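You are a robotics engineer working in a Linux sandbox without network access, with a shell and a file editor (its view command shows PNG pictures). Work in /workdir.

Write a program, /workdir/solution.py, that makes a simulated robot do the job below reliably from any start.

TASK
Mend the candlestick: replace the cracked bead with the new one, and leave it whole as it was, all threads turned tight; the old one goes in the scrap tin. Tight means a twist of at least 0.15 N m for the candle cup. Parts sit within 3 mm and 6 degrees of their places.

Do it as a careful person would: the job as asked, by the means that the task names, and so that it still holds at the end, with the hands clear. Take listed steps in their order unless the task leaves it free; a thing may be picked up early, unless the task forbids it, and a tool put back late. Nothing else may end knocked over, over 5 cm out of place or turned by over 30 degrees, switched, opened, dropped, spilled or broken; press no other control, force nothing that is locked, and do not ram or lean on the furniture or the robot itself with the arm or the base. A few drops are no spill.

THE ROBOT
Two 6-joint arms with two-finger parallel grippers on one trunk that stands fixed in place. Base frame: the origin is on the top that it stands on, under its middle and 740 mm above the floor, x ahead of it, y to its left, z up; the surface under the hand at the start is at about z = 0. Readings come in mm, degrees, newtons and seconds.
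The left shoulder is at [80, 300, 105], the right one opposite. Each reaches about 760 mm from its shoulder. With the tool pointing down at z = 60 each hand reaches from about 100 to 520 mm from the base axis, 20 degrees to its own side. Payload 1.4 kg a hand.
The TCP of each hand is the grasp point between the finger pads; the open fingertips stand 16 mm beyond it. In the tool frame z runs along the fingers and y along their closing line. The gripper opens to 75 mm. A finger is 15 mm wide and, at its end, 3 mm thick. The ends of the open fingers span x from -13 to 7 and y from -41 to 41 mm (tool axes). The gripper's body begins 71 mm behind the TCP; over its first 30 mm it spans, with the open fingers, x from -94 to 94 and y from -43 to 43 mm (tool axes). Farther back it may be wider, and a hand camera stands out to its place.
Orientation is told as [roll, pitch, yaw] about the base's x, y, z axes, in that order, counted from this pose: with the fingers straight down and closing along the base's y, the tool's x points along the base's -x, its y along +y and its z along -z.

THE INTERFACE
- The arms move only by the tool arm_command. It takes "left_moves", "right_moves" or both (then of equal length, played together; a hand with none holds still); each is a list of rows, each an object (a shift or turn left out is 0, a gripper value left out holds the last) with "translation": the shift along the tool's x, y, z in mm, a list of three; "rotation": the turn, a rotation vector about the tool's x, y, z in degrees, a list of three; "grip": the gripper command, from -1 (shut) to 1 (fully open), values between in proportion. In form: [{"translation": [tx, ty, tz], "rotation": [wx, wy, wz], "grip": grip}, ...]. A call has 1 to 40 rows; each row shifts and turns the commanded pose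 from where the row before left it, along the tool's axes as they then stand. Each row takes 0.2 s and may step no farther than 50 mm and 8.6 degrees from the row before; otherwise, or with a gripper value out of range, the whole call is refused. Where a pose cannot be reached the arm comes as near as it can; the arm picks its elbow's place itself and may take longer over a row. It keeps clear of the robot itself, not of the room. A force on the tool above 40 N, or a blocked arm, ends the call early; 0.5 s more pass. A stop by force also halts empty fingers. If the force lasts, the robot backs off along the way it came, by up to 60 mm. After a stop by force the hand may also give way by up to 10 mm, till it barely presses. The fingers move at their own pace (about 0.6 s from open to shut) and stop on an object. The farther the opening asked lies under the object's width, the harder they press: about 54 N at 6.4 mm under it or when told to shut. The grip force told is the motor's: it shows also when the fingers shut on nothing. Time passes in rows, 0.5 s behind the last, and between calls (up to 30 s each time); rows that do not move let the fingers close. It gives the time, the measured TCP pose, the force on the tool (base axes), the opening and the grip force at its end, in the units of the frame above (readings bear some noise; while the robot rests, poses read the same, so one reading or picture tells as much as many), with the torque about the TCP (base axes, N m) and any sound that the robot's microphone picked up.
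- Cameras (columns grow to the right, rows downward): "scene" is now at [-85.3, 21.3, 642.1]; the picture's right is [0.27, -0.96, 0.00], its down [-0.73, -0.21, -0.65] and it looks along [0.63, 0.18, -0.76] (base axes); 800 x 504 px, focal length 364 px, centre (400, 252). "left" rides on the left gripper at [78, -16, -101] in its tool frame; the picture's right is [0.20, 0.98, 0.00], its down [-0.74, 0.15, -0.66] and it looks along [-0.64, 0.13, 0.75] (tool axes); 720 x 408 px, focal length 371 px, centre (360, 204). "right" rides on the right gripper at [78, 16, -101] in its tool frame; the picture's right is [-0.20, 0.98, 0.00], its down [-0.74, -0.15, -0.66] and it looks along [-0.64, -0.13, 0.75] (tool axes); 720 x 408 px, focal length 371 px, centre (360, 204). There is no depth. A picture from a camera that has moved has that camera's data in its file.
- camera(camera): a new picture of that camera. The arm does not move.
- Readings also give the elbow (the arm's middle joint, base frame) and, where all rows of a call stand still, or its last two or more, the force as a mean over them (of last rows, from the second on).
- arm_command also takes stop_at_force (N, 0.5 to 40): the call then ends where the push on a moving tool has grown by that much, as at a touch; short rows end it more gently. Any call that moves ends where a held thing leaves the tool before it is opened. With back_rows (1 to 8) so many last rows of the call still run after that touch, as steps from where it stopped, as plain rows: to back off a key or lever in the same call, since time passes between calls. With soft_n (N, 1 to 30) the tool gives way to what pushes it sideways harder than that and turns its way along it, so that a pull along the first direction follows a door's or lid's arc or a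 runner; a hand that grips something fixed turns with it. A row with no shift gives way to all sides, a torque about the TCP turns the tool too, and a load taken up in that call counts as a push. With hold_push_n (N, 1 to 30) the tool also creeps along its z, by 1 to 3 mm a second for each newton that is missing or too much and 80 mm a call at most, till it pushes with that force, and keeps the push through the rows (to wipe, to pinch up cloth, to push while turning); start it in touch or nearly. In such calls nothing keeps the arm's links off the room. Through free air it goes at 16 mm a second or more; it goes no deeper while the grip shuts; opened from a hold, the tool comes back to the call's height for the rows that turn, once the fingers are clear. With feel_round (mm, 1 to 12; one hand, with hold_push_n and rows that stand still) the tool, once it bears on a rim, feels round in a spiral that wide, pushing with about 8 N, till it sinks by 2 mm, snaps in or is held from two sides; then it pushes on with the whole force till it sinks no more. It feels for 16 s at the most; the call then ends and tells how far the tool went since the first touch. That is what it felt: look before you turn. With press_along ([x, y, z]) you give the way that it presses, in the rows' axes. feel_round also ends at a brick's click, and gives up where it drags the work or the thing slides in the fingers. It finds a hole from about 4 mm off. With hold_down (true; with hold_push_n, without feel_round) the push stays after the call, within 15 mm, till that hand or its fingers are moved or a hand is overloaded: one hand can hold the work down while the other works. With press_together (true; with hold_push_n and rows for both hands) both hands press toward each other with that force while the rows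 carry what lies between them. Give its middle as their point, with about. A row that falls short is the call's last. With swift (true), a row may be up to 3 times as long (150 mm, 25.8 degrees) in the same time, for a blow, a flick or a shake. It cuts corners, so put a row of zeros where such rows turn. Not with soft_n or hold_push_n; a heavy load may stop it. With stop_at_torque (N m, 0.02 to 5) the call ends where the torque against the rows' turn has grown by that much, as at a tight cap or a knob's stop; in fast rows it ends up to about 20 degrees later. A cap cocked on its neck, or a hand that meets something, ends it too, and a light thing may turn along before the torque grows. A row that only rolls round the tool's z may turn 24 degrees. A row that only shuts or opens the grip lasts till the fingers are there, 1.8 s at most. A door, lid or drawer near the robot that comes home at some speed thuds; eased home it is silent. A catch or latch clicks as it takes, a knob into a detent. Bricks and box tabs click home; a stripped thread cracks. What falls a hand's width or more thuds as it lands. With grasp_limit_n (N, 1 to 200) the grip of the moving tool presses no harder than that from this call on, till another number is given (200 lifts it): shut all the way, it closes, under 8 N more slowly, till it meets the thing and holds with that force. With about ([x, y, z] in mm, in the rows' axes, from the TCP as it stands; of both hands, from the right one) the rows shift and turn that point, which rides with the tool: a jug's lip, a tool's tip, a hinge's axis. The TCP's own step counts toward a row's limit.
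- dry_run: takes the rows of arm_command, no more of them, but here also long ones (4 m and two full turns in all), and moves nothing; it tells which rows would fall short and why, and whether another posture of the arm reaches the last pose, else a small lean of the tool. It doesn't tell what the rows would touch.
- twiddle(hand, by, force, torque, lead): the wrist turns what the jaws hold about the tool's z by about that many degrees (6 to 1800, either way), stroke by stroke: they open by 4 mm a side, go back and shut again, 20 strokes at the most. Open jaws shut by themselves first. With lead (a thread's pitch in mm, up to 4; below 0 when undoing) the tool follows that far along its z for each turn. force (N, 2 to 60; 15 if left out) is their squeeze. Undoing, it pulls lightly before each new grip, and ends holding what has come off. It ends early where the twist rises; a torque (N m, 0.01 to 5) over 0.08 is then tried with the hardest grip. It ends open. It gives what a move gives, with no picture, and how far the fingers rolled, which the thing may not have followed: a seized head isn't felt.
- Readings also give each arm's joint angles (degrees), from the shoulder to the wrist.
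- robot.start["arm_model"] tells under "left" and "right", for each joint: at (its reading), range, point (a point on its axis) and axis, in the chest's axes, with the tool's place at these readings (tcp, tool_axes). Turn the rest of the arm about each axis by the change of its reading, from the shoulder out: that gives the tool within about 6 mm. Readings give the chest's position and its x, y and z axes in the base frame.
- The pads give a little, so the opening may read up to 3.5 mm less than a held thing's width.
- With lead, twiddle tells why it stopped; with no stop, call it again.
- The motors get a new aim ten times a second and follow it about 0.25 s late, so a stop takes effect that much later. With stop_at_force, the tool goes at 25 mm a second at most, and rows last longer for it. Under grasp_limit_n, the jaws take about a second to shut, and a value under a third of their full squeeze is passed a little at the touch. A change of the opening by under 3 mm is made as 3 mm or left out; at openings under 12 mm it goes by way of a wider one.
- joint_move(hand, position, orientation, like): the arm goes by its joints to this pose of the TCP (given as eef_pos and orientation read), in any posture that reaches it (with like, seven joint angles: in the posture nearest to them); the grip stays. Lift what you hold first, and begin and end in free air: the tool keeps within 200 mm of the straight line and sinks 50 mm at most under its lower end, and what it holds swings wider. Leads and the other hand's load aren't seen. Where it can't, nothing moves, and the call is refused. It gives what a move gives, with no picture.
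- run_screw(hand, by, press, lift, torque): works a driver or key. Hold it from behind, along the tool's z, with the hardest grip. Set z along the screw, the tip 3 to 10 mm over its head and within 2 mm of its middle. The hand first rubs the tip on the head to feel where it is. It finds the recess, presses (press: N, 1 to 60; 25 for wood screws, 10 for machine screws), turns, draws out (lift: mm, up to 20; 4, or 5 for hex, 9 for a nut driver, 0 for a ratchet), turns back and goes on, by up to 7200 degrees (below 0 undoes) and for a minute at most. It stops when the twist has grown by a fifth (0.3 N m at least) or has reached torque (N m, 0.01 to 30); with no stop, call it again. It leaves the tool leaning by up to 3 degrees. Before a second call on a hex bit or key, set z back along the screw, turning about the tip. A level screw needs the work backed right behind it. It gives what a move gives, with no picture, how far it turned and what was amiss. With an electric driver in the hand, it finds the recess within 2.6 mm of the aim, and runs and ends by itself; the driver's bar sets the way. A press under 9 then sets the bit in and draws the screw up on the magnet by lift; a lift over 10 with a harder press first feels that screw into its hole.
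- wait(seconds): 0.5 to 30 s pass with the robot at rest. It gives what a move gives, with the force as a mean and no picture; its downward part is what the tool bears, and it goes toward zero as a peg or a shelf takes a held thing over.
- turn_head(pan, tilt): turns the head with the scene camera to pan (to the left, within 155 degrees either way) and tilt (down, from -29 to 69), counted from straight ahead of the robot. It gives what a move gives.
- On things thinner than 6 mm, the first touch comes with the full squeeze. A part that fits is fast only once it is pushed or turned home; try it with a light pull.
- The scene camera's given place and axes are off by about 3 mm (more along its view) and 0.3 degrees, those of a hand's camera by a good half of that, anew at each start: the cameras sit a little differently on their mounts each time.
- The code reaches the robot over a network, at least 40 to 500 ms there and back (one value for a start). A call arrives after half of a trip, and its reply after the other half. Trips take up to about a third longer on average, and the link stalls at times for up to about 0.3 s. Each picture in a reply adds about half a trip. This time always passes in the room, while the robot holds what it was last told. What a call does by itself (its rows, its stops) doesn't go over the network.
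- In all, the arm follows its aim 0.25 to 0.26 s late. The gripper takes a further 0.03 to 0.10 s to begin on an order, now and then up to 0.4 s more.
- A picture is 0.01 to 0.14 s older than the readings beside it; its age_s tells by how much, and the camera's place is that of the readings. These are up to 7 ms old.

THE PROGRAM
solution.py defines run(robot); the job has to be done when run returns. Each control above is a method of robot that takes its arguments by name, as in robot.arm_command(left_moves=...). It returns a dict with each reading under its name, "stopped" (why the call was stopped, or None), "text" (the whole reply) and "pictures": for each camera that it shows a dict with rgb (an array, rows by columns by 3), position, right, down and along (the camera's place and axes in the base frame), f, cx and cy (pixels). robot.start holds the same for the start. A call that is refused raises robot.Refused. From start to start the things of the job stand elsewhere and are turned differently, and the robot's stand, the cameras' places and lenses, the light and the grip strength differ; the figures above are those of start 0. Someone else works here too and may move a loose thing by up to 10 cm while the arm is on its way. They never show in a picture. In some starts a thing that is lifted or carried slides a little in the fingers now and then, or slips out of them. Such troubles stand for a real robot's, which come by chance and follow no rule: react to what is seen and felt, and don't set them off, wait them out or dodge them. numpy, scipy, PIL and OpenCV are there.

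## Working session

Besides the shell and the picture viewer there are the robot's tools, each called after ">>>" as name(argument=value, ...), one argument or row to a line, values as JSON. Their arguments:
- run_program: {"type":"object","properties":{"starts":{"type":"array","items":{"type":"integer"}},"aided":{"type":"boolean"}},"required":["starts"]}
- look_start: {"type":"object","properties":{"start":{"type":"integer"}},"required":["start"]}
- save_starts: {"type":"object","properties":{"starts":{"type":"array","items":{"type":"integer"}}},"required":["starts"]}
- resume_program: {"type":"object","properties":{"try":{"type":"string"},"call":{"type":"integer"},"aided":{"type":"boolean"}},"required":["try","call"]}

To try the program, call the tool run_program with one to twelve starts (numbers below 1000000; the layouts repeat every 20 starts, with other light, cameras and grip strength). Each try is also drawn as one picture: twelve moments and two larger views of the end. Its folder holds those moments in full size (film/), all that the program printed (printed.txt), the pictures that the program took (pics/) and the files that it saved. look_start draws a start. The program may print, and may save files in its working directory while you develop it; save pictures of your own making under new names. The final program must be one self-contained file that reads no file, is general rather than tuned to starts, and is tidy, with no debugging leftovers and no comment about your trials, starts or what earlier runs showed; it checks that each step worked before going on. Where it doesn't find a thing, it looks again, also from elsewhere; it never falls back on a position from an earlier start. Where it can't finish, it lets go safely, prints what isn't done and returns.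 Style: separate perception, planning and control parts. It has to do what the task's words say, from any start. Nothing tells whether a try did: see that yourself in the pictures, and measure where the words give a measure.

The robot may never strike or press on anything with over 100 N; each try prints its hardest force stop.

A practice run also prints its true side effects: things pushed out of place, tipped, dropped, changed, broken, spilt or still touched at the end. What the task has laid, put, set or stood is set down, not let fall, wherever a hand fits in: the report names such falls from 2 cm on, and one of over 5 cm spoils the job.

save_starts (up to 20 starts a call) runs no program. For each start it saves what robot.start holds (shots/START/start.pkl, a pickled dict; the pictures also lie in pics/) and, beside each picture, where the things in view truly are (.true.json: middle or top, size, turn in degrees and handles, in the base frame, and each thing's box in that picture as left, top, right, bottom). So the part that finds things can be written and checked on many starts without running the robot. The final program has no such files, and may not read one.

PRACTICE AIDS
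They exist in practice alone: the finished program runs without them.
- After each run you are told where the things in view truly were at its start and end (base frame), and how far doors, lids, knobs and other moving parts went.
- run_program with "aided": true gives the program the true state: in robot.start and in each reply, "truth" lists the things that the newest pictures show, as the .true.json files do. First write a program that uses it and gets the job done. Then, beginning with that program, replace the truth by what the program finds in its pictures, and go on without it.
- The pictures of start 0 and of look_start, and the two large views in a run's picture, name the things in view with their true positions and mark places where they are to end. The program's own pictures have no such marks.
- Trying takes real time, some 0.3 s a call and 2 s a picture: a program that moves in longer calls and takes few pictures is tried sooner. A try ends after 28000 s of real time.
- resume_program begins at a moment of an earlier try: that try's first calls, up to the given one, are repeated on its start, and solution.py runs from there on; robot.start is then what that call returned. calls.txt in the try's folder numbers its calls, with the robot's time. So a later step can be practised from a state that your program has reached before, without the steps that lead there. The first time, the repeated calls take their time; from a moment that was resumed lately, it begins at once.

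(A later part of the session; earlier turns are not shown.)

```bash
cd /workdir/dev; cat src/60_arm.py src/70_scout.py
```

```text
# ======================================================================================
# Control, part 1: one arm, moved along true poses in spite of its friction and softness.
# ======================================================================================


class Trouble(Exception):
    """A step did not go as planned."""


class Arm:
    """Turns true tool poses into rows, and keeps what the robot last reported of this arm."""

    FRICTION = np.array([0.22, 0.33, 0.45, 0.42, 0.3, 0.3])    # degrees that a moving motor trails
    BACKLASH = np.array([0.12, 0, 0, 0, 0, 0])                 # degrees that a link trails its motor
    SOFTNESS = 1 / np.radians([80, 80, 80, 10, 10, 10])        # degrees for each N m
    FULL_OPENING = 75.0

    def __init__(self, robot, side):
        self.robot, self.side, self.model = robot, side, Kinematics(side, robot.start)
        self.other, self.reply = None, robot.start
        self.friction = self.FRICTION + self.BACKLASH
        self.held, self.hold = None, None         # the part in the jaws, and its pose in the tool's frame
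        self.way_in = []                          # the poses of the last route
        self.way_out = None                       # while the hand is among things: a pose straight out of them
        self.failures = []                        # the motors' angles of goals that the arm did not get to
        self._start_afresh()

    @property
    def motors(self):
        return self.model.solve(read_tool_pose(self.reply, self.side)) - self._backlash()

    @property
    def pose(self):
        return self.model.true_pose(self.motors)

    @property
    def goal_pose(self):
        return self.model.true_pose(self.goal)

    @property
    def opening(self):
        return self.reply[self.side + "_grip_width"]

    @property
    def twist(self):
        return self.reply[self.side + "_wrist_torque"][2]

    def snapshot(self):
        """The motors' angles and a picture taken at them."""
        picture = self.robot.camera(camera=self.side)["pictures"][self.side]
        return self.model.motors_at(picture) - self._backlash(), picture

    def look(self):
        motors, picture = self.snapshot()
        return View(picture, self.model.true_pose(motors) @ self.model.mount)

    def follow(self, poses, press=0.0, opening=None, **options):
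        """One row for each pose; press (N, one value or one a pose) bears down on what is touched."""
        if min(self.model.slack(pose) for pose in poses) < 0:
            raise Trouble(f"a place is out of the {self.side} arm's reach")
        commands = []
        for pose, force in zip(poses, np.broadcast_to(press, len(poses))):
            motors = self.model.motors_for(pose)
            self.lead = np.clip(self.lead + 3 * (motors - self.goal), -self.friction, self.friction)
            self.goal = motors
            commands.append(motors + self.lead + force * self._give(motors))
        self._send(commands, opening, **options)

    def move(self, poses, opening=None):
        """A move through free air, whose miss teaches friction and the drift of the aim."""
        self.follow(poses, opening=opening)
        trail = np.clip(self.goal - self.motors, -0.3, 0.3) * np.trunc(self.lead / self.friction)
        self.friction = np.clip(self.friction + 0.05 * trail, 0.6 * self.FRICTION, 2.5 * self.FRICTION)
        wanted, reached = self.model.chain(self.goal)[0], self.model.chain(self.motors)[0]
        turn = from_rotvec(0.3 * to_rotvec(reached[:3, :3] @ wanted[:3, :3].T))
        self.aim = make_pose(self.aim[:3, 3] + 0.3 * (reached - wanted)[:3, 3], turn @ self.aim[:3, :3])

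    def line(self, pose, step=10.0):
        self.move(blend(self.goal_pose, pose, step, 4.0))

    def push(self, pose, step, press=0.0):
        """A straight move in touch with something."""
        self.follow(blend(self.goal_pose, pose, step, 4.0), press)

    def back_out(self):
        """Goes back along the last route, if the hand is still on it."""
        way, self.way_in = self.way_in, []
        misses = [np.abs(self.model.motors_for(pose) - self.goal).max() for pose in way]
        if min(misses, default=np.inf) < 10:
            self.move(way[np.argmin(misses)::-1])

    def turn_against(self, poses, press, torque):
        """Follows the poses until the twist against the turn has grown by this much; tells if it has."""
        try:
            self.follow(poses, press, stop_at_torque=torque)
        except Trouble as trouble:
            if "torque" not in str(trouble):
                raise
            return True
        return False

    def settle(self, tolerance, tries=4):
        """Creeps on to the goal, each joint led by as much as it was just seen to trail."""
        for _ in range(tries):
            if np.linalg.norm((self.pose - self.goal_pose)[:3, 3]) < tolerance:
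                return
            miss, trail = self.goal - self.motors, self.model.solve(self.aim) - self.motors
            onward = np.sign(miss) * np.maximum(trail * np.sign(miss), 0.7 * self.friction)
            lead = np.where(np.abs(miss) < 0.08, trail, onward)
            self.lead = np.clip(lead, -self.friction, self.friction)
            self._send([self.goal + lead])

    def bear_down(self, force):
        """Presses down where the hand is, but is not aimed so far past that it would count as blocked."""
        step = inverse(self.model.chain(self.goal)[0]) @ self.model.chain(self.goal + self._give(self.goal))[0]
        force = min(force, 125 / np.linalg.norm(step[:3, 3]), 23.5 / np.linalg.norm(to_rotvec(step[:3, :3])))
        self.follow([self.goal_pose] * 6, press=np.linspace(0, force, 6))

    def set_jaws(self, opening, squeeze=None):
        limit = {} if squeeze is None else {"grasp_limit_n": squeeze}
        self._call([{"grip": self._grip_value(opening)}], **limit)

    def grips(self, span):
        """Whether the closed jaws stand as wide as a thing of this span."""
        return -8.5 < self.opening - span < 3

    def still_holds(self):
        return self.grips(jaw_span(self.held, self.hold))

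    def has_failed_at(self, pose):
        return any(np.abs(self.model.motors_for(pose) - goal).max() < 10 for goal in self.failures)

    def _start_afresh(self):
        self.lead = np.zeros(6)
        self.aim, self.goal = read_tool_pose(self.reply, self.side), self.motors

    def _backlash(self):
        return self.BACKLASH * self.lead / self.friction

    def _grip_value(self, opening):
        return float(np.clip(2 * opening / self.FULL_OPENING - 1, -1, 1))

    def _give(self, motors):
        """By how much the joints must be aimed past a pose to press down with 1 N there."""
        pose, axes, points = self.model.chain(motors)
        return -np.cross(axes, pose[:3, 3] - points)[:, 2] / 1000 * (self.SOFTNESS + self.model.SAG)

    def _send(self, commands, opening=None, **options):
        """Rows are rounded as the robot rounds them, so that the aim kept here stays true."""
        rows = []
        for command in commands:
            for pose in blend(self.aim, self.model.chain(command)[0], 45.0, 8.0):
                step = inverse(self.aim) @ pose
                shift, turn = step[:3, 3].round(1), to_rotvec(step[:3, :3]).round(2)
                self.aim = self.aim @ make_pose(shift, from_rotvec(turn))
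                rows.append({"translation": shift.tolist(), "rotation": turn.tolist()})
        if opening is not None:
            rows[0]["grip"] = self._grip_value(opening)
        for first in range(0, len(rows), 40):
            self._call(rows[first:first + 40], **options)

    def _call(self, rows, **options):
        self.reply = self.robot.arm_command(**{self.side + "_moves": rows}, **options)
        stop = self.reply["stopped"]
        miss = min(np.linalg.norm(self.reply[self.side + "_eef_pos"] - pose[:3, 3])
                   for pose in (self.aim, self.model.chain(self.goal)[0]))
        fell_short = "out of reach" in self.reply["text"] and miss > 12
        if "left the tool" in (stop or ""):
            self.held = None
        if stop:                                  # a stop makes both arms aim at where they are
            self.other.reply = self.reply
            self.other._start_afresh()
        if fell_short or "blocked" in (stop or ""):
            self.failures.append(self.goal)
        if stop or fell_short:
            self._start_afresh()
            raise Trouble(stop or f"the {self.side} arm fell short")
# ======================================================================================
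# Control, part 2: moving the cameras about, to keep the layout up to date.
# ======================================================================================


class Scout:
    """Calibrates the arms, takes them from place to place and looks for things."""

    GOOD_FIT, FAIR_FIT, FAINT_FIT = 0.23, 0.18, 0.15
    TABLE_DIPS = (32, 44, 22, 56, 70)             # of the line of sight to a loose part, the best first

    def __init__(self, robot):
        self.robot = robot
        self.left, self.right = self.arms = [Arm(robot, side) for side in ("left", "right")]
        self.left.other, self.right.other = self.right, self.left
        self.calibration, self.first_views = None, []
        self.leads = []                           # where a lost part was taken to be, since one was last picked up
        self.layout = Layout(LEAFLET_ABOUT, Tabletop(), list(AS_FOUND), {})
        self.plan = {arm: Planner(arm, self.layout) for arm in self.arms}

    def calibrate(self):
        """Both hands photograph the leaflet from many poses, high above everything on the table."""
        for arm in self.arms:
            arm.line(make_pose(arm.pose[:3, 3] + (-50, 25 * arm.model.sign, 60), leaning(0, 22)), 25)
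            arm.move(self.plan[arm].swing(arm.goal_pose, self.plan[arm].high_pose(35)), arm.FULL_OPENING)
        self.robot.turn_head(pan=5, tilt=50)
        for attempt in range(3):
            self.calibration = Calibration({arm.side: arm.model for arm in self.arms}, self._scene_picture())
            for arm in self.arms:
                planner = self.plan[arm]
                for pose in planner.calibration_poses(np.random.default_rng(attempt)):
                    arm.move(planner.swing(arm.goal_pose, pose))
                    self.calibration.add(arm.side, *arm.snapshot())
                arm.move(planner.swing(arm.goal_pose, planner.high_pose(35)))
            self.calibration.locate_cameras()
            if self.calibration.locate_leaflet():
                self.calibration.refine()
                if min(self.calibration.refine().values()) >= 6:
                    self.layout.leaflet = self.calibration.leaflet
                    return
        raise Trouble("the arms could not be calibrated on the leaflet")

    def survey(self):
        """Finds the candlestick, the tin and the new bead, and takes the table's height from the foot."""
        self._search_stick()
        self.locate_tin()
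        self._search_new_bead()
        self.locate_stick(depth=16)
        self.calibration.lower_world(self.layout.stick[2])
        self.layout.stick[2] = 0
        self.first_views = [Edges(edges.view.painted_over(silhouettes(edges.view, self.layout.poses)), edges.hidden)
                            for edges in self._scene_edges()]
        self.rest(self.right)
        self.locate_tin()

    def gets_to(self, arm, pose, opening=None):
        """Takes the hand to a pose if there is a clear way, and tells whether there was one."""
        legs = self.plan[arm].route(pose, max(arm.opening, opening or 0))
        if legs:
            arm.way_in = [arm.goal_pose, *itertools.chain(*legs)]
        for leg in legs or []:
            arm.move(leg, opening)
        return legs is not None

    def go(self, arm, pose, opening=None):
        if not self.gets_to(arm, pose, opening):
            raise Trouble(f"the {arm.side} hand has no clear way")

    def rest(self, arm):
        pose = self.plan[arm].high_pose(35)
        if np.abs(pose - arm.goal_pose).max() > 2 and not self.gets_to(arm, pose):
            arm.back_out()
            self.go(arm, pose)

    def edges(self, view, target=None):
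        """The edges in a view, but for those that the arms cover: all of them, or those before a target."""
        spheres = np.vstack([piece for arm in self.arms for piece in arm_spheres(arm, arm.pose, arm.opening)])
        if target is not None:
            spheres = spheres[(spheres[:, :2] - target[:2]) @ unit(target[:2] - view.origin[:2]) < 10]
        return Edges(view, covered_by(view, spheres))

    def locate_stick(self, arm=None, depth=5):
        """Measures where the candlestick stands, if possible by this hand; gives the views."""
        profile = self.layout.profile
        for _ in range(3):
            edges = self._look_at(at_height(self.layout.stick, 85), 290, (20, 10, 32, 0), ["stack"], arm)
            pose, score = fit_outline(profile, make_pose(at_height(self.layout.stick, 0)), edges, (15, 15, depth),
                                      trust=0.2 * (len(edges) == 1))
            if score > self.GOOD_FIT:
                self.layout.stick = pose[:3, 3]
                return edges
            self._search_stick()
        raise Trouble("the candlestick was not found")

    def confirm_stick(self, arm, depth=0):
        """The candlestick's place by one look from where the hand is, and the edges in that view."""
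        layout, edges = self.layout, self.edges(arm.look(), self.layout.stick)
        pose, score = sight(layout.profile, make_pose(layout.stick), edges, (12, depth, 6))
        if score < self.GOOD_FIT:
            raise Trouble("the candlestick is not where it was")
        return pose[:3, 3], edges

    def confirm_top(self, arm):
        """Corrects the candlestick's place, and makes sure that its topmost part is on it."""
        layout = self.layout
        layout.stick, edges = self.confirm_stick(arm)
        if not sits_on_rod(layout.threaded[-1], layout.seat(len(layout.threaded) - 1), [edges]):
            raise Trouble(f"the {layout.threaded[-1].name} is not on the rod")

    def locate_part(self, part):
        """Measures how a loose part lies, taking it to be at the level at which the hand has known it."""
        loose = self.layout.loose
        middle = part.middle(loose[part])
        edges = self._look_at(middle, 260, self.TABLE_DIPS, [part])
        floor = middle[2] - part.depth(tilt_of(loose[part]))
        loose[part] = find_lying(part, middle, edges, floor)
        if likeness(part, loose[part], edges, floor) < self.FAIR_FIT:
            del loose[part]
            raise Trouble(f"the {part.name} is not where it was")

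    def confirm_part(self, arm, part):
        """Corrects a loose part's place, across the line of sight, by a look from where the hand is."""
        view = arm.look()
        if self.layout.sight_gap(view.origin, part.middle(self.layout.loose[part]), [part]) < 6:
            return
        pose = self.layout.loose.pop(part)
        steep = view.origin[2] - pose[2, 3] > apart(view.origin, pose[:3, 3])
        pose, score = sight(part.profile, pose, self.edges(view, pose[:3, 3]), (10, 9, 0) if steep else (10, 0, 9))
        if score < self.GOOD_FIT:
            raise Trouble(f"the {part.name} is not where it was")
        self.layout.loose[part] = pose

    def locate_at_tip(self, arm, reach):
        """The candlestick's place and the held part's pose, by both hands' cameras, level with the rod's tip."""
        layout, views = self.layout, [arm.look(), arm.other.look()]
        stick, score = find_rod(layout.profile, layout.stick, [self.edges(view, layout.stick) for view in views])
        if score < self.FAIR_FIT:
            raise Trouble("the candlestick is not where it was")
        pose, score = find_in_jaws(arm.held, arm.pose @ arm.hold, *views, reach)
        if score < self.FAINT_FIT:
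            raise Trouble(f"the {arm.held.name} is not seen in the jaws")
        return at_height(stick, layout.stick[2]), shifted(pose, (layout.stick - stick)[2] * UP)

    def check_stack(self):
        """Looks again at the candlestick, and at whether the part taken to be topmost is there."""
        layout, edges = self.layout, self.locate_stick()
        if layout.threaded and not sits_on_rod(layout.threaded[-1], layout.seat(len(layout.threaded) - 1), edges):
            layout.threaded.pop()

    def finds_on_rod(self, part):
        """Whether a part that has gone astray has slid on to the rod, as the next one there."""
        layout, count = self.layout, len(self.layout.threaded)
        if part not in AS_FOUND[count:count + 1] + MENDED[count:count + 1]:
            return False
        if part is CUP:
            layout.cup_turns = THREAD_TURNS
        edges = self.locate_stick()
        return sits_on_rod(part, layout.seat(count), edges)

    def finds_in_tin(self):
        """Whether there is a green bead in the tin."""
        self.locate_tin()
        views = itertools.islice(self._overviews(self.right), 3)
        return any(self.layout.tin.outside(place) < -5 for view in views
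                   for place in find_green_beads(view, self.layout.leaflet))

    def find_on_table(self, part, lost_at):
        """Looks closely at each place within reach where a lost part may lie."""
        tried = []
        for place in self._likely_places(part, lost_at):
            if (all(apart(place, other) > 25 for other in tried) and self.layout.is_on_table(place)
                    and min(apart(place, arm.model.base) for arm in self.arms) < 600):
                tried.append(at_height(place, 12))
                with contextlib.suppress(Trouble):
                    if self._finds_near(part, tried[-1]):
                        return
        self.leads = []
        raise Trouble(f"the {part.name} was not found")

    def _likely_places(self, part, lost_at):
        """Under a low hand; wherever something new shows, last if close to a known thing; all round about."""
        layout, crowded = self.layout, []
        if lost_at[2] < 100:
            yield lost_at
        for view, places in self._candidates(part):
            known = [(other.middle(pose), other.radius + 10) for other, pose in layout.loose.items()]
            known += [(layout.stick + 12 * UP, 45), (layout.tin.place + 18 * UP, 15)]
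            known = [(view.on_level(view.project(point), 12), radius) for point, radius in known]
            alone = [all(apart(place, at) > radius for at, radius in known) for place in places]
            crowded += itertools.compress(places, np.logical_not(alone))
            yield from itertools.islice(itertools.compress(places, alone), 4)
        yield from crowded
        yield from (lost_at + 80 * ring * ahead(60 * n / ring) for ring in (1, 2) for n in range(6 * ring))

    def _candidates(self, part):
        """Views, each with the places in it where a lost part may lie."""
        if part.colour != "silver":
            for view in self._overviews(self.left):
                yield view, [place for place, area in coloured_blobs(view, part.colour, 12, self.layout.leaflet)
                             if area < 4000]
        for before, after in zip(self.first_views, self._scene_edges()):
            known = silhouettes(after.view, self.layout.poses | {ROD: make_pose(self.layout.stick)})
            yield after.view, changed_places(before, after.without(known), self.layout.boxes)

    def _finds_near(self, part, place):
        """Whether a close look shows a lost part about this place, and not another one that has been moved."""
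        layout, loose = self.layout, self.layout.loose
        edges = self._look_at(place, 260, self.TABLE_DIPS[1:], list(loose))
        rest = [one.without(silhouettes(one.view, layout.poses)) for one in edges]

        def fit(kind, centre, views):
            pose = find_lying(kind, centre, views, layout.floor_at(centre))
            middle = kind.middle(pose)
            return likeness(kind, pose, edges, layout.floor_at(middle)) * self._may_lie_at(kind, middle), pose

        centres = [place] + [place + 30 * ahead(angle) for angle in range(0, 360, 60)]
        best = max((fit(part, centre, rest) for centre in centres), key=lambda one: one[0])
        middle = part.middle(best[1])
        again = fit(part, middle, edges)
        score, pose = again if again[0] > 0.8 * best[0] else best
        if score < self.GOOD_FIT:
            return False
        fits = {other: fit(other, middle, edges) for other in loose
                if other.colour == part.colour and other.flank is not part.flank}
        fits[part] = (1.12 * score, pose)
        winner = max(fits, key=lambda kind: fits[kind][0])
        loose[winner] = fits[winner][1]
        self.leads.append(middle)
        return winner is part

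    def _may_lie_at(self, part, middle):
        """Not where another part is, nor where it was twice taken to be; and the bead in the tin is the old one."""
        return (all(apart(middle, other.middle(pose)) > 14 for other, pose in self.layout.poses.items()
                    if other is not part)
                and self.layout.is_on_table(middle) and sum(apart(middle, lead) < 12 for lead in self.leads) < 2
                and (part is not NEW_BEAD or self.layout.tin.outside(middle) > 0))

    def locate_tin(self):
        for view in self._overviews(self.right):
            tin = find_tin(self.edges(view), self.layout.leaflet)
            if tin:
                self.layout.tin = tin
                return
        raise Trouble("the scrap tin was not found")

    def _search_stick(self):
        for view in self._overviews(self.left):
            pose, score = search_outline(self.layout.profile, [self.edges(view)], WORK_AREA, 45)
            if score > self.GOOD_FIT:
                self.layout.stick = pose[:3, 3]
                return
        raise Trouble("the candlestick was not found")

    def _search_new_bead(self):
        layout = self.layout
        for view in self._overviews(self.left):
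            old = view.on_level(view.project(layout.stick + 50 * UP), 20)
            for place in find_green_beads(view, layout.leaflet, 850):
                if apart(place, old) > 30 and layout.tin.outside(place) > 5:
                    layout.loose[NEW_BEAD] = make_pose(at_height(place, PAD.floor))
                    layout.pad = fit_box(PAD, place, self.edges(view))
                    return
        raise Trouble("the new bead was not found")

    def _look_at(self, target, distance, dips, without, preferred=None):
        """Views of the target from two sides, by whichever free hand has room for them; else the head's view."""
        options = {arm: self.plan[arm].look_poses(target, distance, dips, without)
                   for arm in self.arms if not arm.held}
        arm = max(options, key=lambda option: (len(options[option]), option is preferred))
        edges = [self.edges(arm.look(), target) for pose in options[arm] if self.gets_to(arm, pose, arm.FULL_OPENING)]
        return edges or [self.edges(self._scene_view())]

    def _overviews(self, arm):
        """Wide views of the table: from the head, and from the hands for as long as more are wanted."""
        yield self._scene_view()
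        for arm in (arm, arm.other):
            for idle in (arm.other, arm):
                self.rest(idle)
            yield self._scene_view()
            for pose in self.plan[arm].overview_poses():
                if self.gets_to(arm, pose):
                    yield arm.look()
                    yield self._scene_view()

    def _scene_edges(self):
        """The head's views with both arms aside, and with each in turn over the middle, baring its own side."""
        for inward in (None, *self.arms):
            for arm in self.arms:
                if arm is not inward:
                    self.rest(arm)
            if inward:
                self.go(inward, self.plan[inward].high_pose(-35))
            yield self.edges(self._scene_view())

    def _scene_picture(self):
        return self.robot.camera(camera="scene")["pictures"]["scene"]

    def _scene_view(self):
        view = self.calibration.scene_view(self._scene_picture())
        self.layout.tabletop.add(view)
        self.layout.wall = max(self.layout.wall, self.layout.tabletop.left_edge())
        return view
```

```bash
cd /workdir/dev; cat exp/harness.py; ls /workdir; ls /workdir/tries 2>/dev/null | tail -30
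```

```text
# ---- development harness
import pickle, time, sys, traceback, functools
np.set_printoptions(suppress=True, linewidth=220, precision=1)
REC = {'fits': [], 'states': {}, 'views': []}
RESUME = None
import builtins
LOG = open('log.txt', 'w')
def print(*a, **k):
    t = ' '.join(str(x) for x in a).replace('; the commanded pose is now the measured one', '').replace('array', ''); LOG.write(t + '\n'); LOG.flush()
    if not t.startswith((' ', '[')) or t.startswith('   >> MOVED'): builtins.print(SPY.n, t[-500:])
#RESUME#
PARTS = {p.name: p for p in AS_FOUND + [NEW_BEAD]}
TRUE = {'lower collar': 'silver collar', 'upper collar': 'silver collar', 'baluster': 'silver baluster', 'red bead': 'jasper bead'}
class Spy:
    def __init__(s, robot): s.r = robot; s.start = robot.start; s.Refused = robot.Refused; s.n = 0; s.pics = 0; s.t = 0; s.seen = {}; s.tw = 0; s.tws = []; s.feel = None; s.tcps = [robot.start['left_eef_pos'], robot.start['right_eef_pos']]
    def __getattr__(s, name):
        def call(**kw):
            r = getattr(s.r, name)(**kw); s.n += 1; s.t = r.get('time', s.t)
            if r.get('stopped') or r.get('sound'): print('   !!', s.n, s.t, r.get('stopped'), r.get('sound'), 'twist', r['left_wrist_torque'][2], 'w', r['left_grip_width'], r['right_grip_width'], 'yaw', r['left_orientation'][2])
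            if 'left the tool' in (r.get('stopped') or ''):
                h = [TRUE.get(a.held.name, a.held.name) for a in MENDER.arms if a.held]; print('SLIP', h, r['left_eef_pos'], [(t['centre'], t['tilt']) for t in r.get('truth') or [] if t['name'] in h])
            if 'out of reach' in r.get('text', ''): print('   !! REACH', s.n, [l for l in r['text'].split(chr(10)) if 'out of reach' in l], r['left_eef_pos'], r['right_eef_pos'])
            for t in r.get('truth') or []:
                if t['name'] == 'candlestick foot':
                    old = s.seen.setdefault('f', t['centre'])
                    if apart(old, t['centre']) > 1.5 or t['tilt'] > 1: print('   >> foot', s.n, old, t['centre'], t['tilt']); s.seen['f'] = t['centre']
            s.truth = r.get('truth') or []
            if name == 'arm_command': s.tws.append(r['left_wrist_torque'][2])
            if len(kw.get('left_moves') or []) > 5 and r['left_grip_width'] < 45: s.tw = r['left_wrist_torque'][2]
            if getattr(s, 'feel', None) is not None and name == 'arm_command':
                ts = {t['name']: t for t in s.truth if 'centre' in t}; a = MENDER.left; c, ft = max([t for t in s.truth if a.held and t['name'] == TRUE.get(a.held.name, a.held.name)], key=lambda t: t['centre'][2], default=None), ts.get('candlestick foot')
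                P = a.model.true_pose(a.model.solve(read_tool_pose(r, 'left')))
                print('   feel', (P - s.feel)[:3, 3], 'goal', (a.goal_pose - s.feel)[:2, 3], r['left_wrist_force'], r['left_finger_force'], c and ft and (np.subtract(c['centre'], ft['centre']) - (0, 0, 85 + a.held.height / 2), c['tilt'], ft['tilt']))
            if name == 'camera':
                s.pics += 1
                for p in r['pictures'].values(): p['n'] = s.pics; p['truth'] = r.get('truth') or []
            tcps = [r.get(k + '_eef_pos') for k in ('left', 'right')] if 'left_eef_pos' in r else s.tcps
            held = [TRUE.get(a.held.name, a.held.name) for a in MENDER.arms if a.held] if 'MENDER' in globals() else []
            for t in s.truth:
                if 'centre' not in t or t['name'] in ('silver collar', 'stick tin'): continue
                old, was = s.seen.get(t['name'], (t['centre'], None))
                near = t['name'] in held or min(np.linalg.norm(np.subtract(p, t['centre'])) for p in tcps + s.tcps) < 70
                if np.linalg.norm(np.subtract(old, t['centre'])) > 8 and not near and not was and not (t['centre'][2] > 40 and 'foot' not in t['name']): print('   >> MOVED', t['name'], old, t['centre'], t.get('tilt'))
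                s.seen[t['name']] = (t['centre'], near)
            s.tcps = tcps
            return r
        return call
_vi = View.__init__
def _view_init(s, picture, pose=None):
    _vi(s, picture, pose); s.n = picture.get('n'); s.truth = picture.get('truth', [])
    if pose is not None: REC['views'].append((s.n, s.pose, s.focal, s.centre, None, s.truth))
View.__init__ = _view_init
def _log(who, profile, pose, edges, P, sc, reach, tilt):
    foot = profile[-1, 1] > 100
    mid = apply(P, [0, 0, (85 if foot else profile[-1, 1] / 2)])
    ts = [t for e in edges for t in e.view.truth if 'centre' in t and foot == ('foot' in t['name']) and t['name'] not in ('black bead pad', 'scrap tin')]
    t = min(ts, key=lambda t: np.linalg.norm(mid - t['centre'])) if ts else None
    d = inverse(pose) @ P
    if who != 'find_rod' or reach[0] < 6: print(f"   {who} #{[e.view.n for e in edges]} {sc:.2f} at {P[:3,3]} d {P[:3,3]-pose[:3,3]}", t and f"| {t['name']} err {mid - t['centre']} t{t.get('tilt')} y{t.get('yaw')}")
    REC['fits'].append(dict(who=who, profile=profile, guess=pose, pose=P, score=sc, truth=t, reach=reach, tilt=tilt,
        arms=[(a.pose, a.opening, a.held and a.held.name, a.hold) for a in MENDER.arms], threaded=[p.name for p in MENDER.layout.threaded],
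        views=[(e.view.n, e.view.pose, e.view.focal, e.view.centre, np.packbits(e.hidden), e.view.truth) for e in edges]))
_fit, _sight, _lying, _changed = fit_outline, sight, find_lying, changed_places
def fit_outline(profile, pose, edges, reach, *a, **kw):
    tilt = 0; P, sc = _fit(profile, pose, edges, reach, *a, **kw); who = sys._getframe(1).f_code.co_name
    if 'finest' not in kw and not a: _log(who, profile, pose, edges, P, sc, reach, tilt)
    return P, sc
def sight(profile, pose, edges, reach, **kw):
    tilt = 0; P, sc = _sight(profile, pose, edges, reach, **kw); _log(sys._getframe(1).f_code.co_name, profile, pose, [edges], P, sc, reach, tilt)
    return P, sc
def find_lying(part, middle, edges, floor):
    t0 = time.process_time(); P = _lying(part, middle, edges, floor); sc = likeness(part, P, edges, floor)
    _log(f'lying {part.name} tilt {tilt_of(P):.0f} h {heading_of(P[:3, 2]):.0f} ({time.process_time() - t0:.1f}s)', part.profile, part.posed(middle), edges, P, sc, (0,), part.name)
    return P
def changed_places(before, edges, pad):
    r = _changed(before, edges, pad); print('   changed', before.view.n, edges.view.n, [p[:2].round() for p in r[:14]]); return r
_box = fit_box
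def fit_box(box, near, edges):
    b = _box(box, near, edges); t = [t for t in edges.view.truth if t['name'] == ('scrap tin' if box is TIN else 'black bead pad')]
    print('   box', b.size, b.place, b.heading, t and ((b.place - t[0]['centre'])[:2], (b.heading - t[0]['yaw'] + 45) % (180 if box is TIN else 90) - 45)); return b
def _plain(x):
    if isinstance(x, Part): return ('PART', x.name)
    if isinstance(x, Box): return ('BOX', vars(x))
    if isinstance(x, list): return [_plain(v) for v in x]
    if isinstance(x, dict): return {_plain(k): _plain(v) for k, v in x.items()}
    return copy.deepcopy(x)
def _rich(x):
    if isinstance(x, tuple) and x[:1] == ('PART',): return PARTS[x[1]]
    if isinstance(x, tuple) and x[:1] == ('BOX',): return Box(**x[1])
    if isinstance(x, list): return [_rich(v) for v in x]
    if isinstance(x, dict): return {_rich(k): _rich(v) for k, v in x.items()}
    return x
def _holders(M):
    c = M.scout.calibration
    return dict(M=M, S=M.scout, lay=M.layout, T=M.layout.tabletop, L=M.left, R=M.right, KL=M.left.model, KR=M.right.model, scene=c.scene, C=c)
def _snapshot(M):
    ok = (np.ndarray, bool, int, float, type(None), Part, Box, np.floating, np.bool_)
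    def good(v): return isinstance(v, ok) or (isinstance(v, list) and all(map(good, v))) or (isinstance(v, dict) and all(isinstance(k, (Part, str)) for k in v) and all(map(good, v.values())))
    return {n: {k: _plain(v) for k, v in vars(o).items() if good(v) and k not in ('rgb', 'points', 'reply')} for n, o in _holders(M).items()}
def _trace(cls, names):
    for n in names:
        def wrap(f, n=n):
            @functools.wraps(f)
            def g(s, *a, **k):
                if n == 'next_step':
                    if s.calibrated: REC['states'][SPY.n] = _snapshot(s)
                    if s.scout.first_views: REC['first'] = [(vars(e.view), e.hidden, e.taken) for e in s.scout.first_views]
                    return f(s, *a, **k)
                n0 = SPY.n
                if n not in ('locate_at_tip', '_carry_down', '_close_on', '_regrip_cup'): print(f"[{SPY.n} {SPY.t:.0f}s] {n}", *[getattr(x, 'name', None) or getattr(x, 'side', '') for x in a], *[x.held.name for x in a if getattr(x, 'held', None)], flush=True)
                if n == '_feel_for_hole': SPY.feel = a[1]
                try: r = f(s, *a, **k)
                finally: SPY.feel = None
                if n == '_feel_for_hole': print('   passes', SPY.n - n0 - 1, (a[0].pose - a[1])[:3, 3])
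                if n == '_carry_down': print('   stages', SPY.n - n0, (a[0].pose - a[1])[:3, 3])
                if n == '_close_on': print('   width', a[0].opening - 2 * a[1].radius)
                if n == 'locate_at_tip':
                    ts = [t for t in SPY.truth if 'centre' in t]; foot = [t for t in ts if 'foot' in t['name']]; h = max([t for t in ts if t['name'] == TRUE.get(a[0].held.name, a[0].held.name)], key=lambda t: t['centre'][2], default=None)
                    print('   offset', r[1][:3, 3] - r[0] - 170 * UP, foot and h and ('true', np.subtract(h['centre'], foot[0]['centre'])[:2], h['centre'][2] - a[0].held.height / 2 - 170, h['tilt']), 'hold', apply(inverse(a[0].pose) @ r[1], a[0].held.grip_height * UP))
                if n == '_regrip_cup':
                    ts = {t['name']: t for t in SPY.truth if 'centre' in t}; c, ft = ts.get('candle cup'), ts.get('candlestick foot')
                    print('   cup', round(s.layout.cup_turns, 2), c and (c['yaw'], c['centre'][2]), ft and ft['yaw'], c and ft and (c['yaw'] - ft['yaw'] + 180) % 360 - 180, 'twist', SPY.tw)
                if n == '_release_cup':
                    ts = {t['name']: t for t in SPY.truth if 'centre' in t}; c, ft = ts.get('candle cup'), ts.get('candlestick foot')
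                    print('CUP', round(s.layout.cup_turns, 2), c and ft and (c['yaw'] - ft['yaw'] + 180) % 360 - 180, 'from', REC.get('rel0'))
                if n == '_regrip_cup' and s.layout.cup_turns == 4: REC['rel0'] = c and ft and (c['yaw'] - ft['yaw'] + 180) % 360 - 180
                if n in ('finds_on_rod', 'finds_in_tin'): print('   ->', r)
                if n == '_turn_home': print('   home', r, SPY.n - n0 - 3, SPY.tws[-(SPY.n - n0 - 3):])
                if n == 'calibrate': c = s.calibration; print('  ', c.errors, c.leaflet[:3, 3])
                return r
            return g
        if hasattr(cls, n): setattr(cls, n, wrap(getattr(cls, n)))
_trace(Mender, [n for n in vars(Mender) if callable(getattr(Mender, n)) and n[0] != '_'] + ['_feel_for_hole', '_carry_down', '_hold_foot', '_close_on', '_regrip_cup', '_release_cup', '_turn_home'])
_trace(Scout, ['calibrate', 'survey', '_search_stick', '_search_new_bead', 'find_on_table', 'finds_on_rod', 'finds_in_tin', 'locate_at_tip'])
def run(robot):
    global SPY, MENDER; SPY = Spy(robot); t0 = time.process_time()
    try:
        if RESUME:
            old = pickle.load(open(f'/workdir/runs/{RESUME[0]}/log.pkl', 'rb')); SPY.start = {**old['start'], **{k: v for k, v in robot.start.items() if k != 'pictures'}}; SPY.n = RESUME[1]
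            REC['start'] = old['start']; MENDER = M = Mender(SPY)
            M.scout.calibration = Calibration({a.side: a.model for a in M.arms}, SPY.start['pictures']['scene'])
            for n, o in _holders(M).items(): vars(o).update(_rich(old['states'][RESUME[1]][n]))
            M.scout.first_views = []
            for d, h, t in old.get('first', []): v = View.__new__(View); vars(v).update(d); M.scout.first_views.append(Edges(v, h, t))
            (RESUME[2] if len(RESUME) > 2 else Mender.mend)(M)
        else:
            REC['start'] = {k: v for k, v in robot.start.items()}; MENDER = Mender(SPY); MENDER.mend()
    except Exception: print('CRASH ' + traceback.format_exc()[-900:])
    print('END', SPY.n, SPY.t, SPY.pics, 'cpu', round(time.process_time() - t0)); pickle.dump(REC, open('log.pkl', 'wb'))
dev
pics
runs
shots
solution.py
start0
```

```bash
cd /workdir/runs; for d in 05[7-9]* 060*; do echo "$d $(grep -h -A0 '   home' $d/log.txt | sed 's/   home//' | tr '\n' '|' | cut -c1-260) $(grep -h '^CUP' $d/log.txt | tr '\n' ' ')"; done
```

```text
057_start60  
058_start60  
059_start67  False 24 [0.07, 0.03, 0.01, 0.03, 0.06, 0.05, 0.03, 0.02, 0.04, 0.07, 0.06, 0.09, 0.07, 0.03, 0.11, 0.03, 0.07, 0.01, 0.04, 0.05, 0.04, -0.05, 0.09, 0.08]|--| False 24 [0.01, 0.01, 0.01, -0.01, 0.02, 0.08, 0.03, 0.04, 0.07, 0.04, 0.02, 0.07, 0.08, 0.05, 0.01, CUP -0.2 -65.0 from -20.0 
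059_start68  True 17 [0.22, 0.03, 0.1, 0.13, 0.14, 0.29, 0.2, 0.24, 0.29, 0.21, 0.34, 0.22, 0.14, 0.2, 0.24, 0.39, 0.44]| CUP -0.28 -51.0 from 10.0 
059_start69  False 22 [0.04, 0.06, 0.02, 0.06, 0.04, 0.04, 0.05, 0.05, 0.07, 0.02, 0.06, 0.03, 0.04, 0.06, 0.05, 0.11, 0.07, 0.05, 0.03, 0.0, 0.04, 0.01]|--| False 22 [0.02, 0.04, 0.04, 0.04, 0.07, 0.05, 0.07, 0.0, 0.03, 0.07, 0.06, 0.04, 0.09, 0.02, 0.03, 0.04, 0.08, 0.0 CUP -0.18 63.0 from 122.0 
059_start70  True 11 [0.15, 0.1, 0.17, 0.15, 0.14, 0.18, 0.22, 0.21, 0.2, 0.39, 0.42]| CUP -0.08 -24.0 from 25.0 
059_start71  False 24 [0.03, 0.02, 0.02, 0.0, 0.07, 0.05, 0.07, 0.05, 0.05, -0.01, 0.03, 0.05, 0.01, 0.05, 0.04, 0.08, 0.04, 0.07, 0.03, 0.08, 0.1, 0.02, 0.04, 0.05]|--| True 7 [0.05, 0.29, 0.17, 0.19, 0.24, 0.4, 0.42]| CUP -0.18 -40.0 from 10.0 
059_start72  True 14 [0.14, 0.08, 0.17, 0.09, 0.19, 0.17, 0.18, 0.18, 0.16, 0.32, 0.17, 0.37, 0.26, 0.45]| CUP -0.21 -59.0 from -9.0 
059_start73  True 8 [0.18, 0.04, 0.22, 0.14, 0.23, 0.45, 0.36, 0.33]| CUP -0.23 -150.0 from -89.0 
059_start74  True 12 [0.14, 0.17, 0.2, 0.21, 0.32, 0.23, 0.26, 0.25, 0.26, 0.38, 0.27, 0.28]| CUP -0.24 -54.0 from 8.0 
059_start79  True 14 [0.17, 0.08, 0.23, 0.14, 0.13, 0.15, 0.13, 0.26, 0.23, 0.26, 0.26, 0.27, 0.29, 0.33]| CUP -0.2 -66.0 from -7.0 
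059_start82  True 11 [0.12, 0.1, 0.16, 0.1, 0.18, 0.2, 0.2, 0.2, 0.28, 0.36, 0.46]| CUP -0.2 -37.0 from 14.0 
059_start83  True 13 [0.2, 0.21, 0.25, 0.09, 0.16, 0.12, 0.25, 0.2, 0.26, 0.24, 0.37, 0.25, 0.33]| CUP -0.17 -54.0 from 1.0 
059_start88  True 11 [0.08, 0.07, 0.1, 0.11, 0.26, 0.29, 0.21, 0.27, 0.28, 0.33, 0.3]| CUP -0.2 -57.0 from -4.0 
060_start75  False 19 [0.07, 0.1, 0.1, 0.04, 0.06, 0.04, 0.09, 0.13, 0.0, 0.04, -0.04, 0.02, 0.04, 0.11, 0.09, 0.07, 0.03, 0.02, 0.09]|--| False 19 [0.01, 0.01, 0.05, 0.11, 0.05, 0.05, 0.08, 0.08, 0.05, 0.08, 0.04, 0.03, 0.04, 0.06, 0.01, 0.08, 0.03, 0.08, 0.01]|--| False CUP -0.09 12.0 from 48.0 
060_start76  True 9 [0.15, 0.18, 0.17, 0.19, 0.27, 0.29, 0.26, 0.36, 0.38]| CUP -0.22 -59.0 from 3.0 
060_start77  True 11 [0.15, 0.24, 0.04, 0.21, 0.19, 0.15, 0.18, 0.37, 0.26, 0.27, 0.33]| CUP -0.2 -133.0 from -78.0 
060_start78  
060_start80  True 10 [0.19, 0.22, 0.07, 0.12, 0.21, 0.17, 0.31, 0.34, 0.22, 0.38]| CUP -0.13 -67.0 from -21.0 
060_start81  False 24 [0.06, 0.05, 0.04, 0.04, 0.04, 0.07, 0.08, 0.04, 0.04, 0.04, 0.02, 0.03, 0.09, 0.07, 0.06, 0.03, 0.06, 0.04, 0.1, 0.07, 0.02, 0.07, 0.1, 0.03]|--| True 12 [0.08, 0.07, 0.14, 0.07, 0.11, 0.19, 0.15, 0.15, 0.21, 0.24, 0.38, 0.37]| CUP -0.14 144.0 from -165.0 
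060_start84  False 24 [0.04, 0.01, 0.0, 0.06, 0.02, 0.03, 0.03, 0.06, 0.04, -0.03, 0.05, 0.03, 0.08, 0.05, -0.02, 0.06, 0.05, 0.0, 0.06, 0.03, 0.07, 0.04, 0.07, 0.07]|--| False 24 [0.04, 0.0, 0.03, 0.04, 0.01, 0.03, 0.06, 0.04, 0.02, 0.02, 0.06, 0.0, 0.02, 0.02, 0.09, 0.0 CUP -0.2 -49.0 from 9.0 
060_start89  True 16 [0.2, 0.11, 0.13, 0.08, 0.14, 0.22, 0.13, 0.21, 0.21, 0.33, 0.26, 0.17, 0.26, 0.28, 0.25, 0.4]| CUP -0.2 -77.0 from -21.0 
```

```bash
cd /workdir/runs; grep -h '   home' 060_start75/log.txt; grep -h '^CUP' */log.txt | awk '{d=$3-$5; while(d>60)d-=360; while(d<-300)d+=360; printf "%d ", d}' | tr ' ' '\n' | sort -n | tr '\n' ' '; echo; grep -il 'crack[s ]' */log.txt | head; grep -h '!!' */log.txt | grep -o -i 'crack[a-z]*' | sort | uniq -c; ls 060_start75; grep -n -i 'tight\|twist\|N m' 060_start75/*.txt | grep -v log.txt | head
```

```text
   home False 19 [0.07, 0.1, 0.1, 0.04, 0.06, 0.04, 0.09, 0.13, 0.0, 0.04, -0.04, 0.02, 0.04, 0.11, 0.09, 0.07, 0.03, 0.02, 0.09]
   home False 19 [0.01, 0.01, 0.05, 0.11, 0.05, 0.05, 0.08, 0.08, 0.05, 0.08, 0.04, 0.03, 0.04, 0.06, 0.01, 0.08, 0.03, 0.08, 0.01]
   home False 19 [0.02, 0.09, 0.07, 0.08, 0.08, 0.06, 0.05, 0.12, 0.08, 0.03, 0.05, 0.06, 0.03, 0.07, 0.06, 0.06, 0.08, 0.05, 0.03]
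   home True 19 [0.06, 0.09, 0.06, 0.08, 0.09, 0.12, 0.06, 0.06, 0.15, 0.06, 0.12, 0.06, 0.2, 0.15, 0.12, 0.16, 0.29, 0.28, 0.32]
-84 -63 -62 -62 -62 -61 -61 -61 -61 -60 -60 -60 -60 -59 -59 -59 -59 -59 -59 -59 -59 -59 -58 -58 -58 -57 -57 -56 -56 -56 -56 -56 -56 -55 -55 -55 -54 -54 -54 -54 -53 -53 -53 -53 -52 -51 -51 -51 -50 -50 -50 -50 -50 -49 -49 -48 -47 -47 -46 -45 -45 -36 
calls.txt
film
film.png
log.pkl
log.txt
pics
printed.txt
solution.py
```

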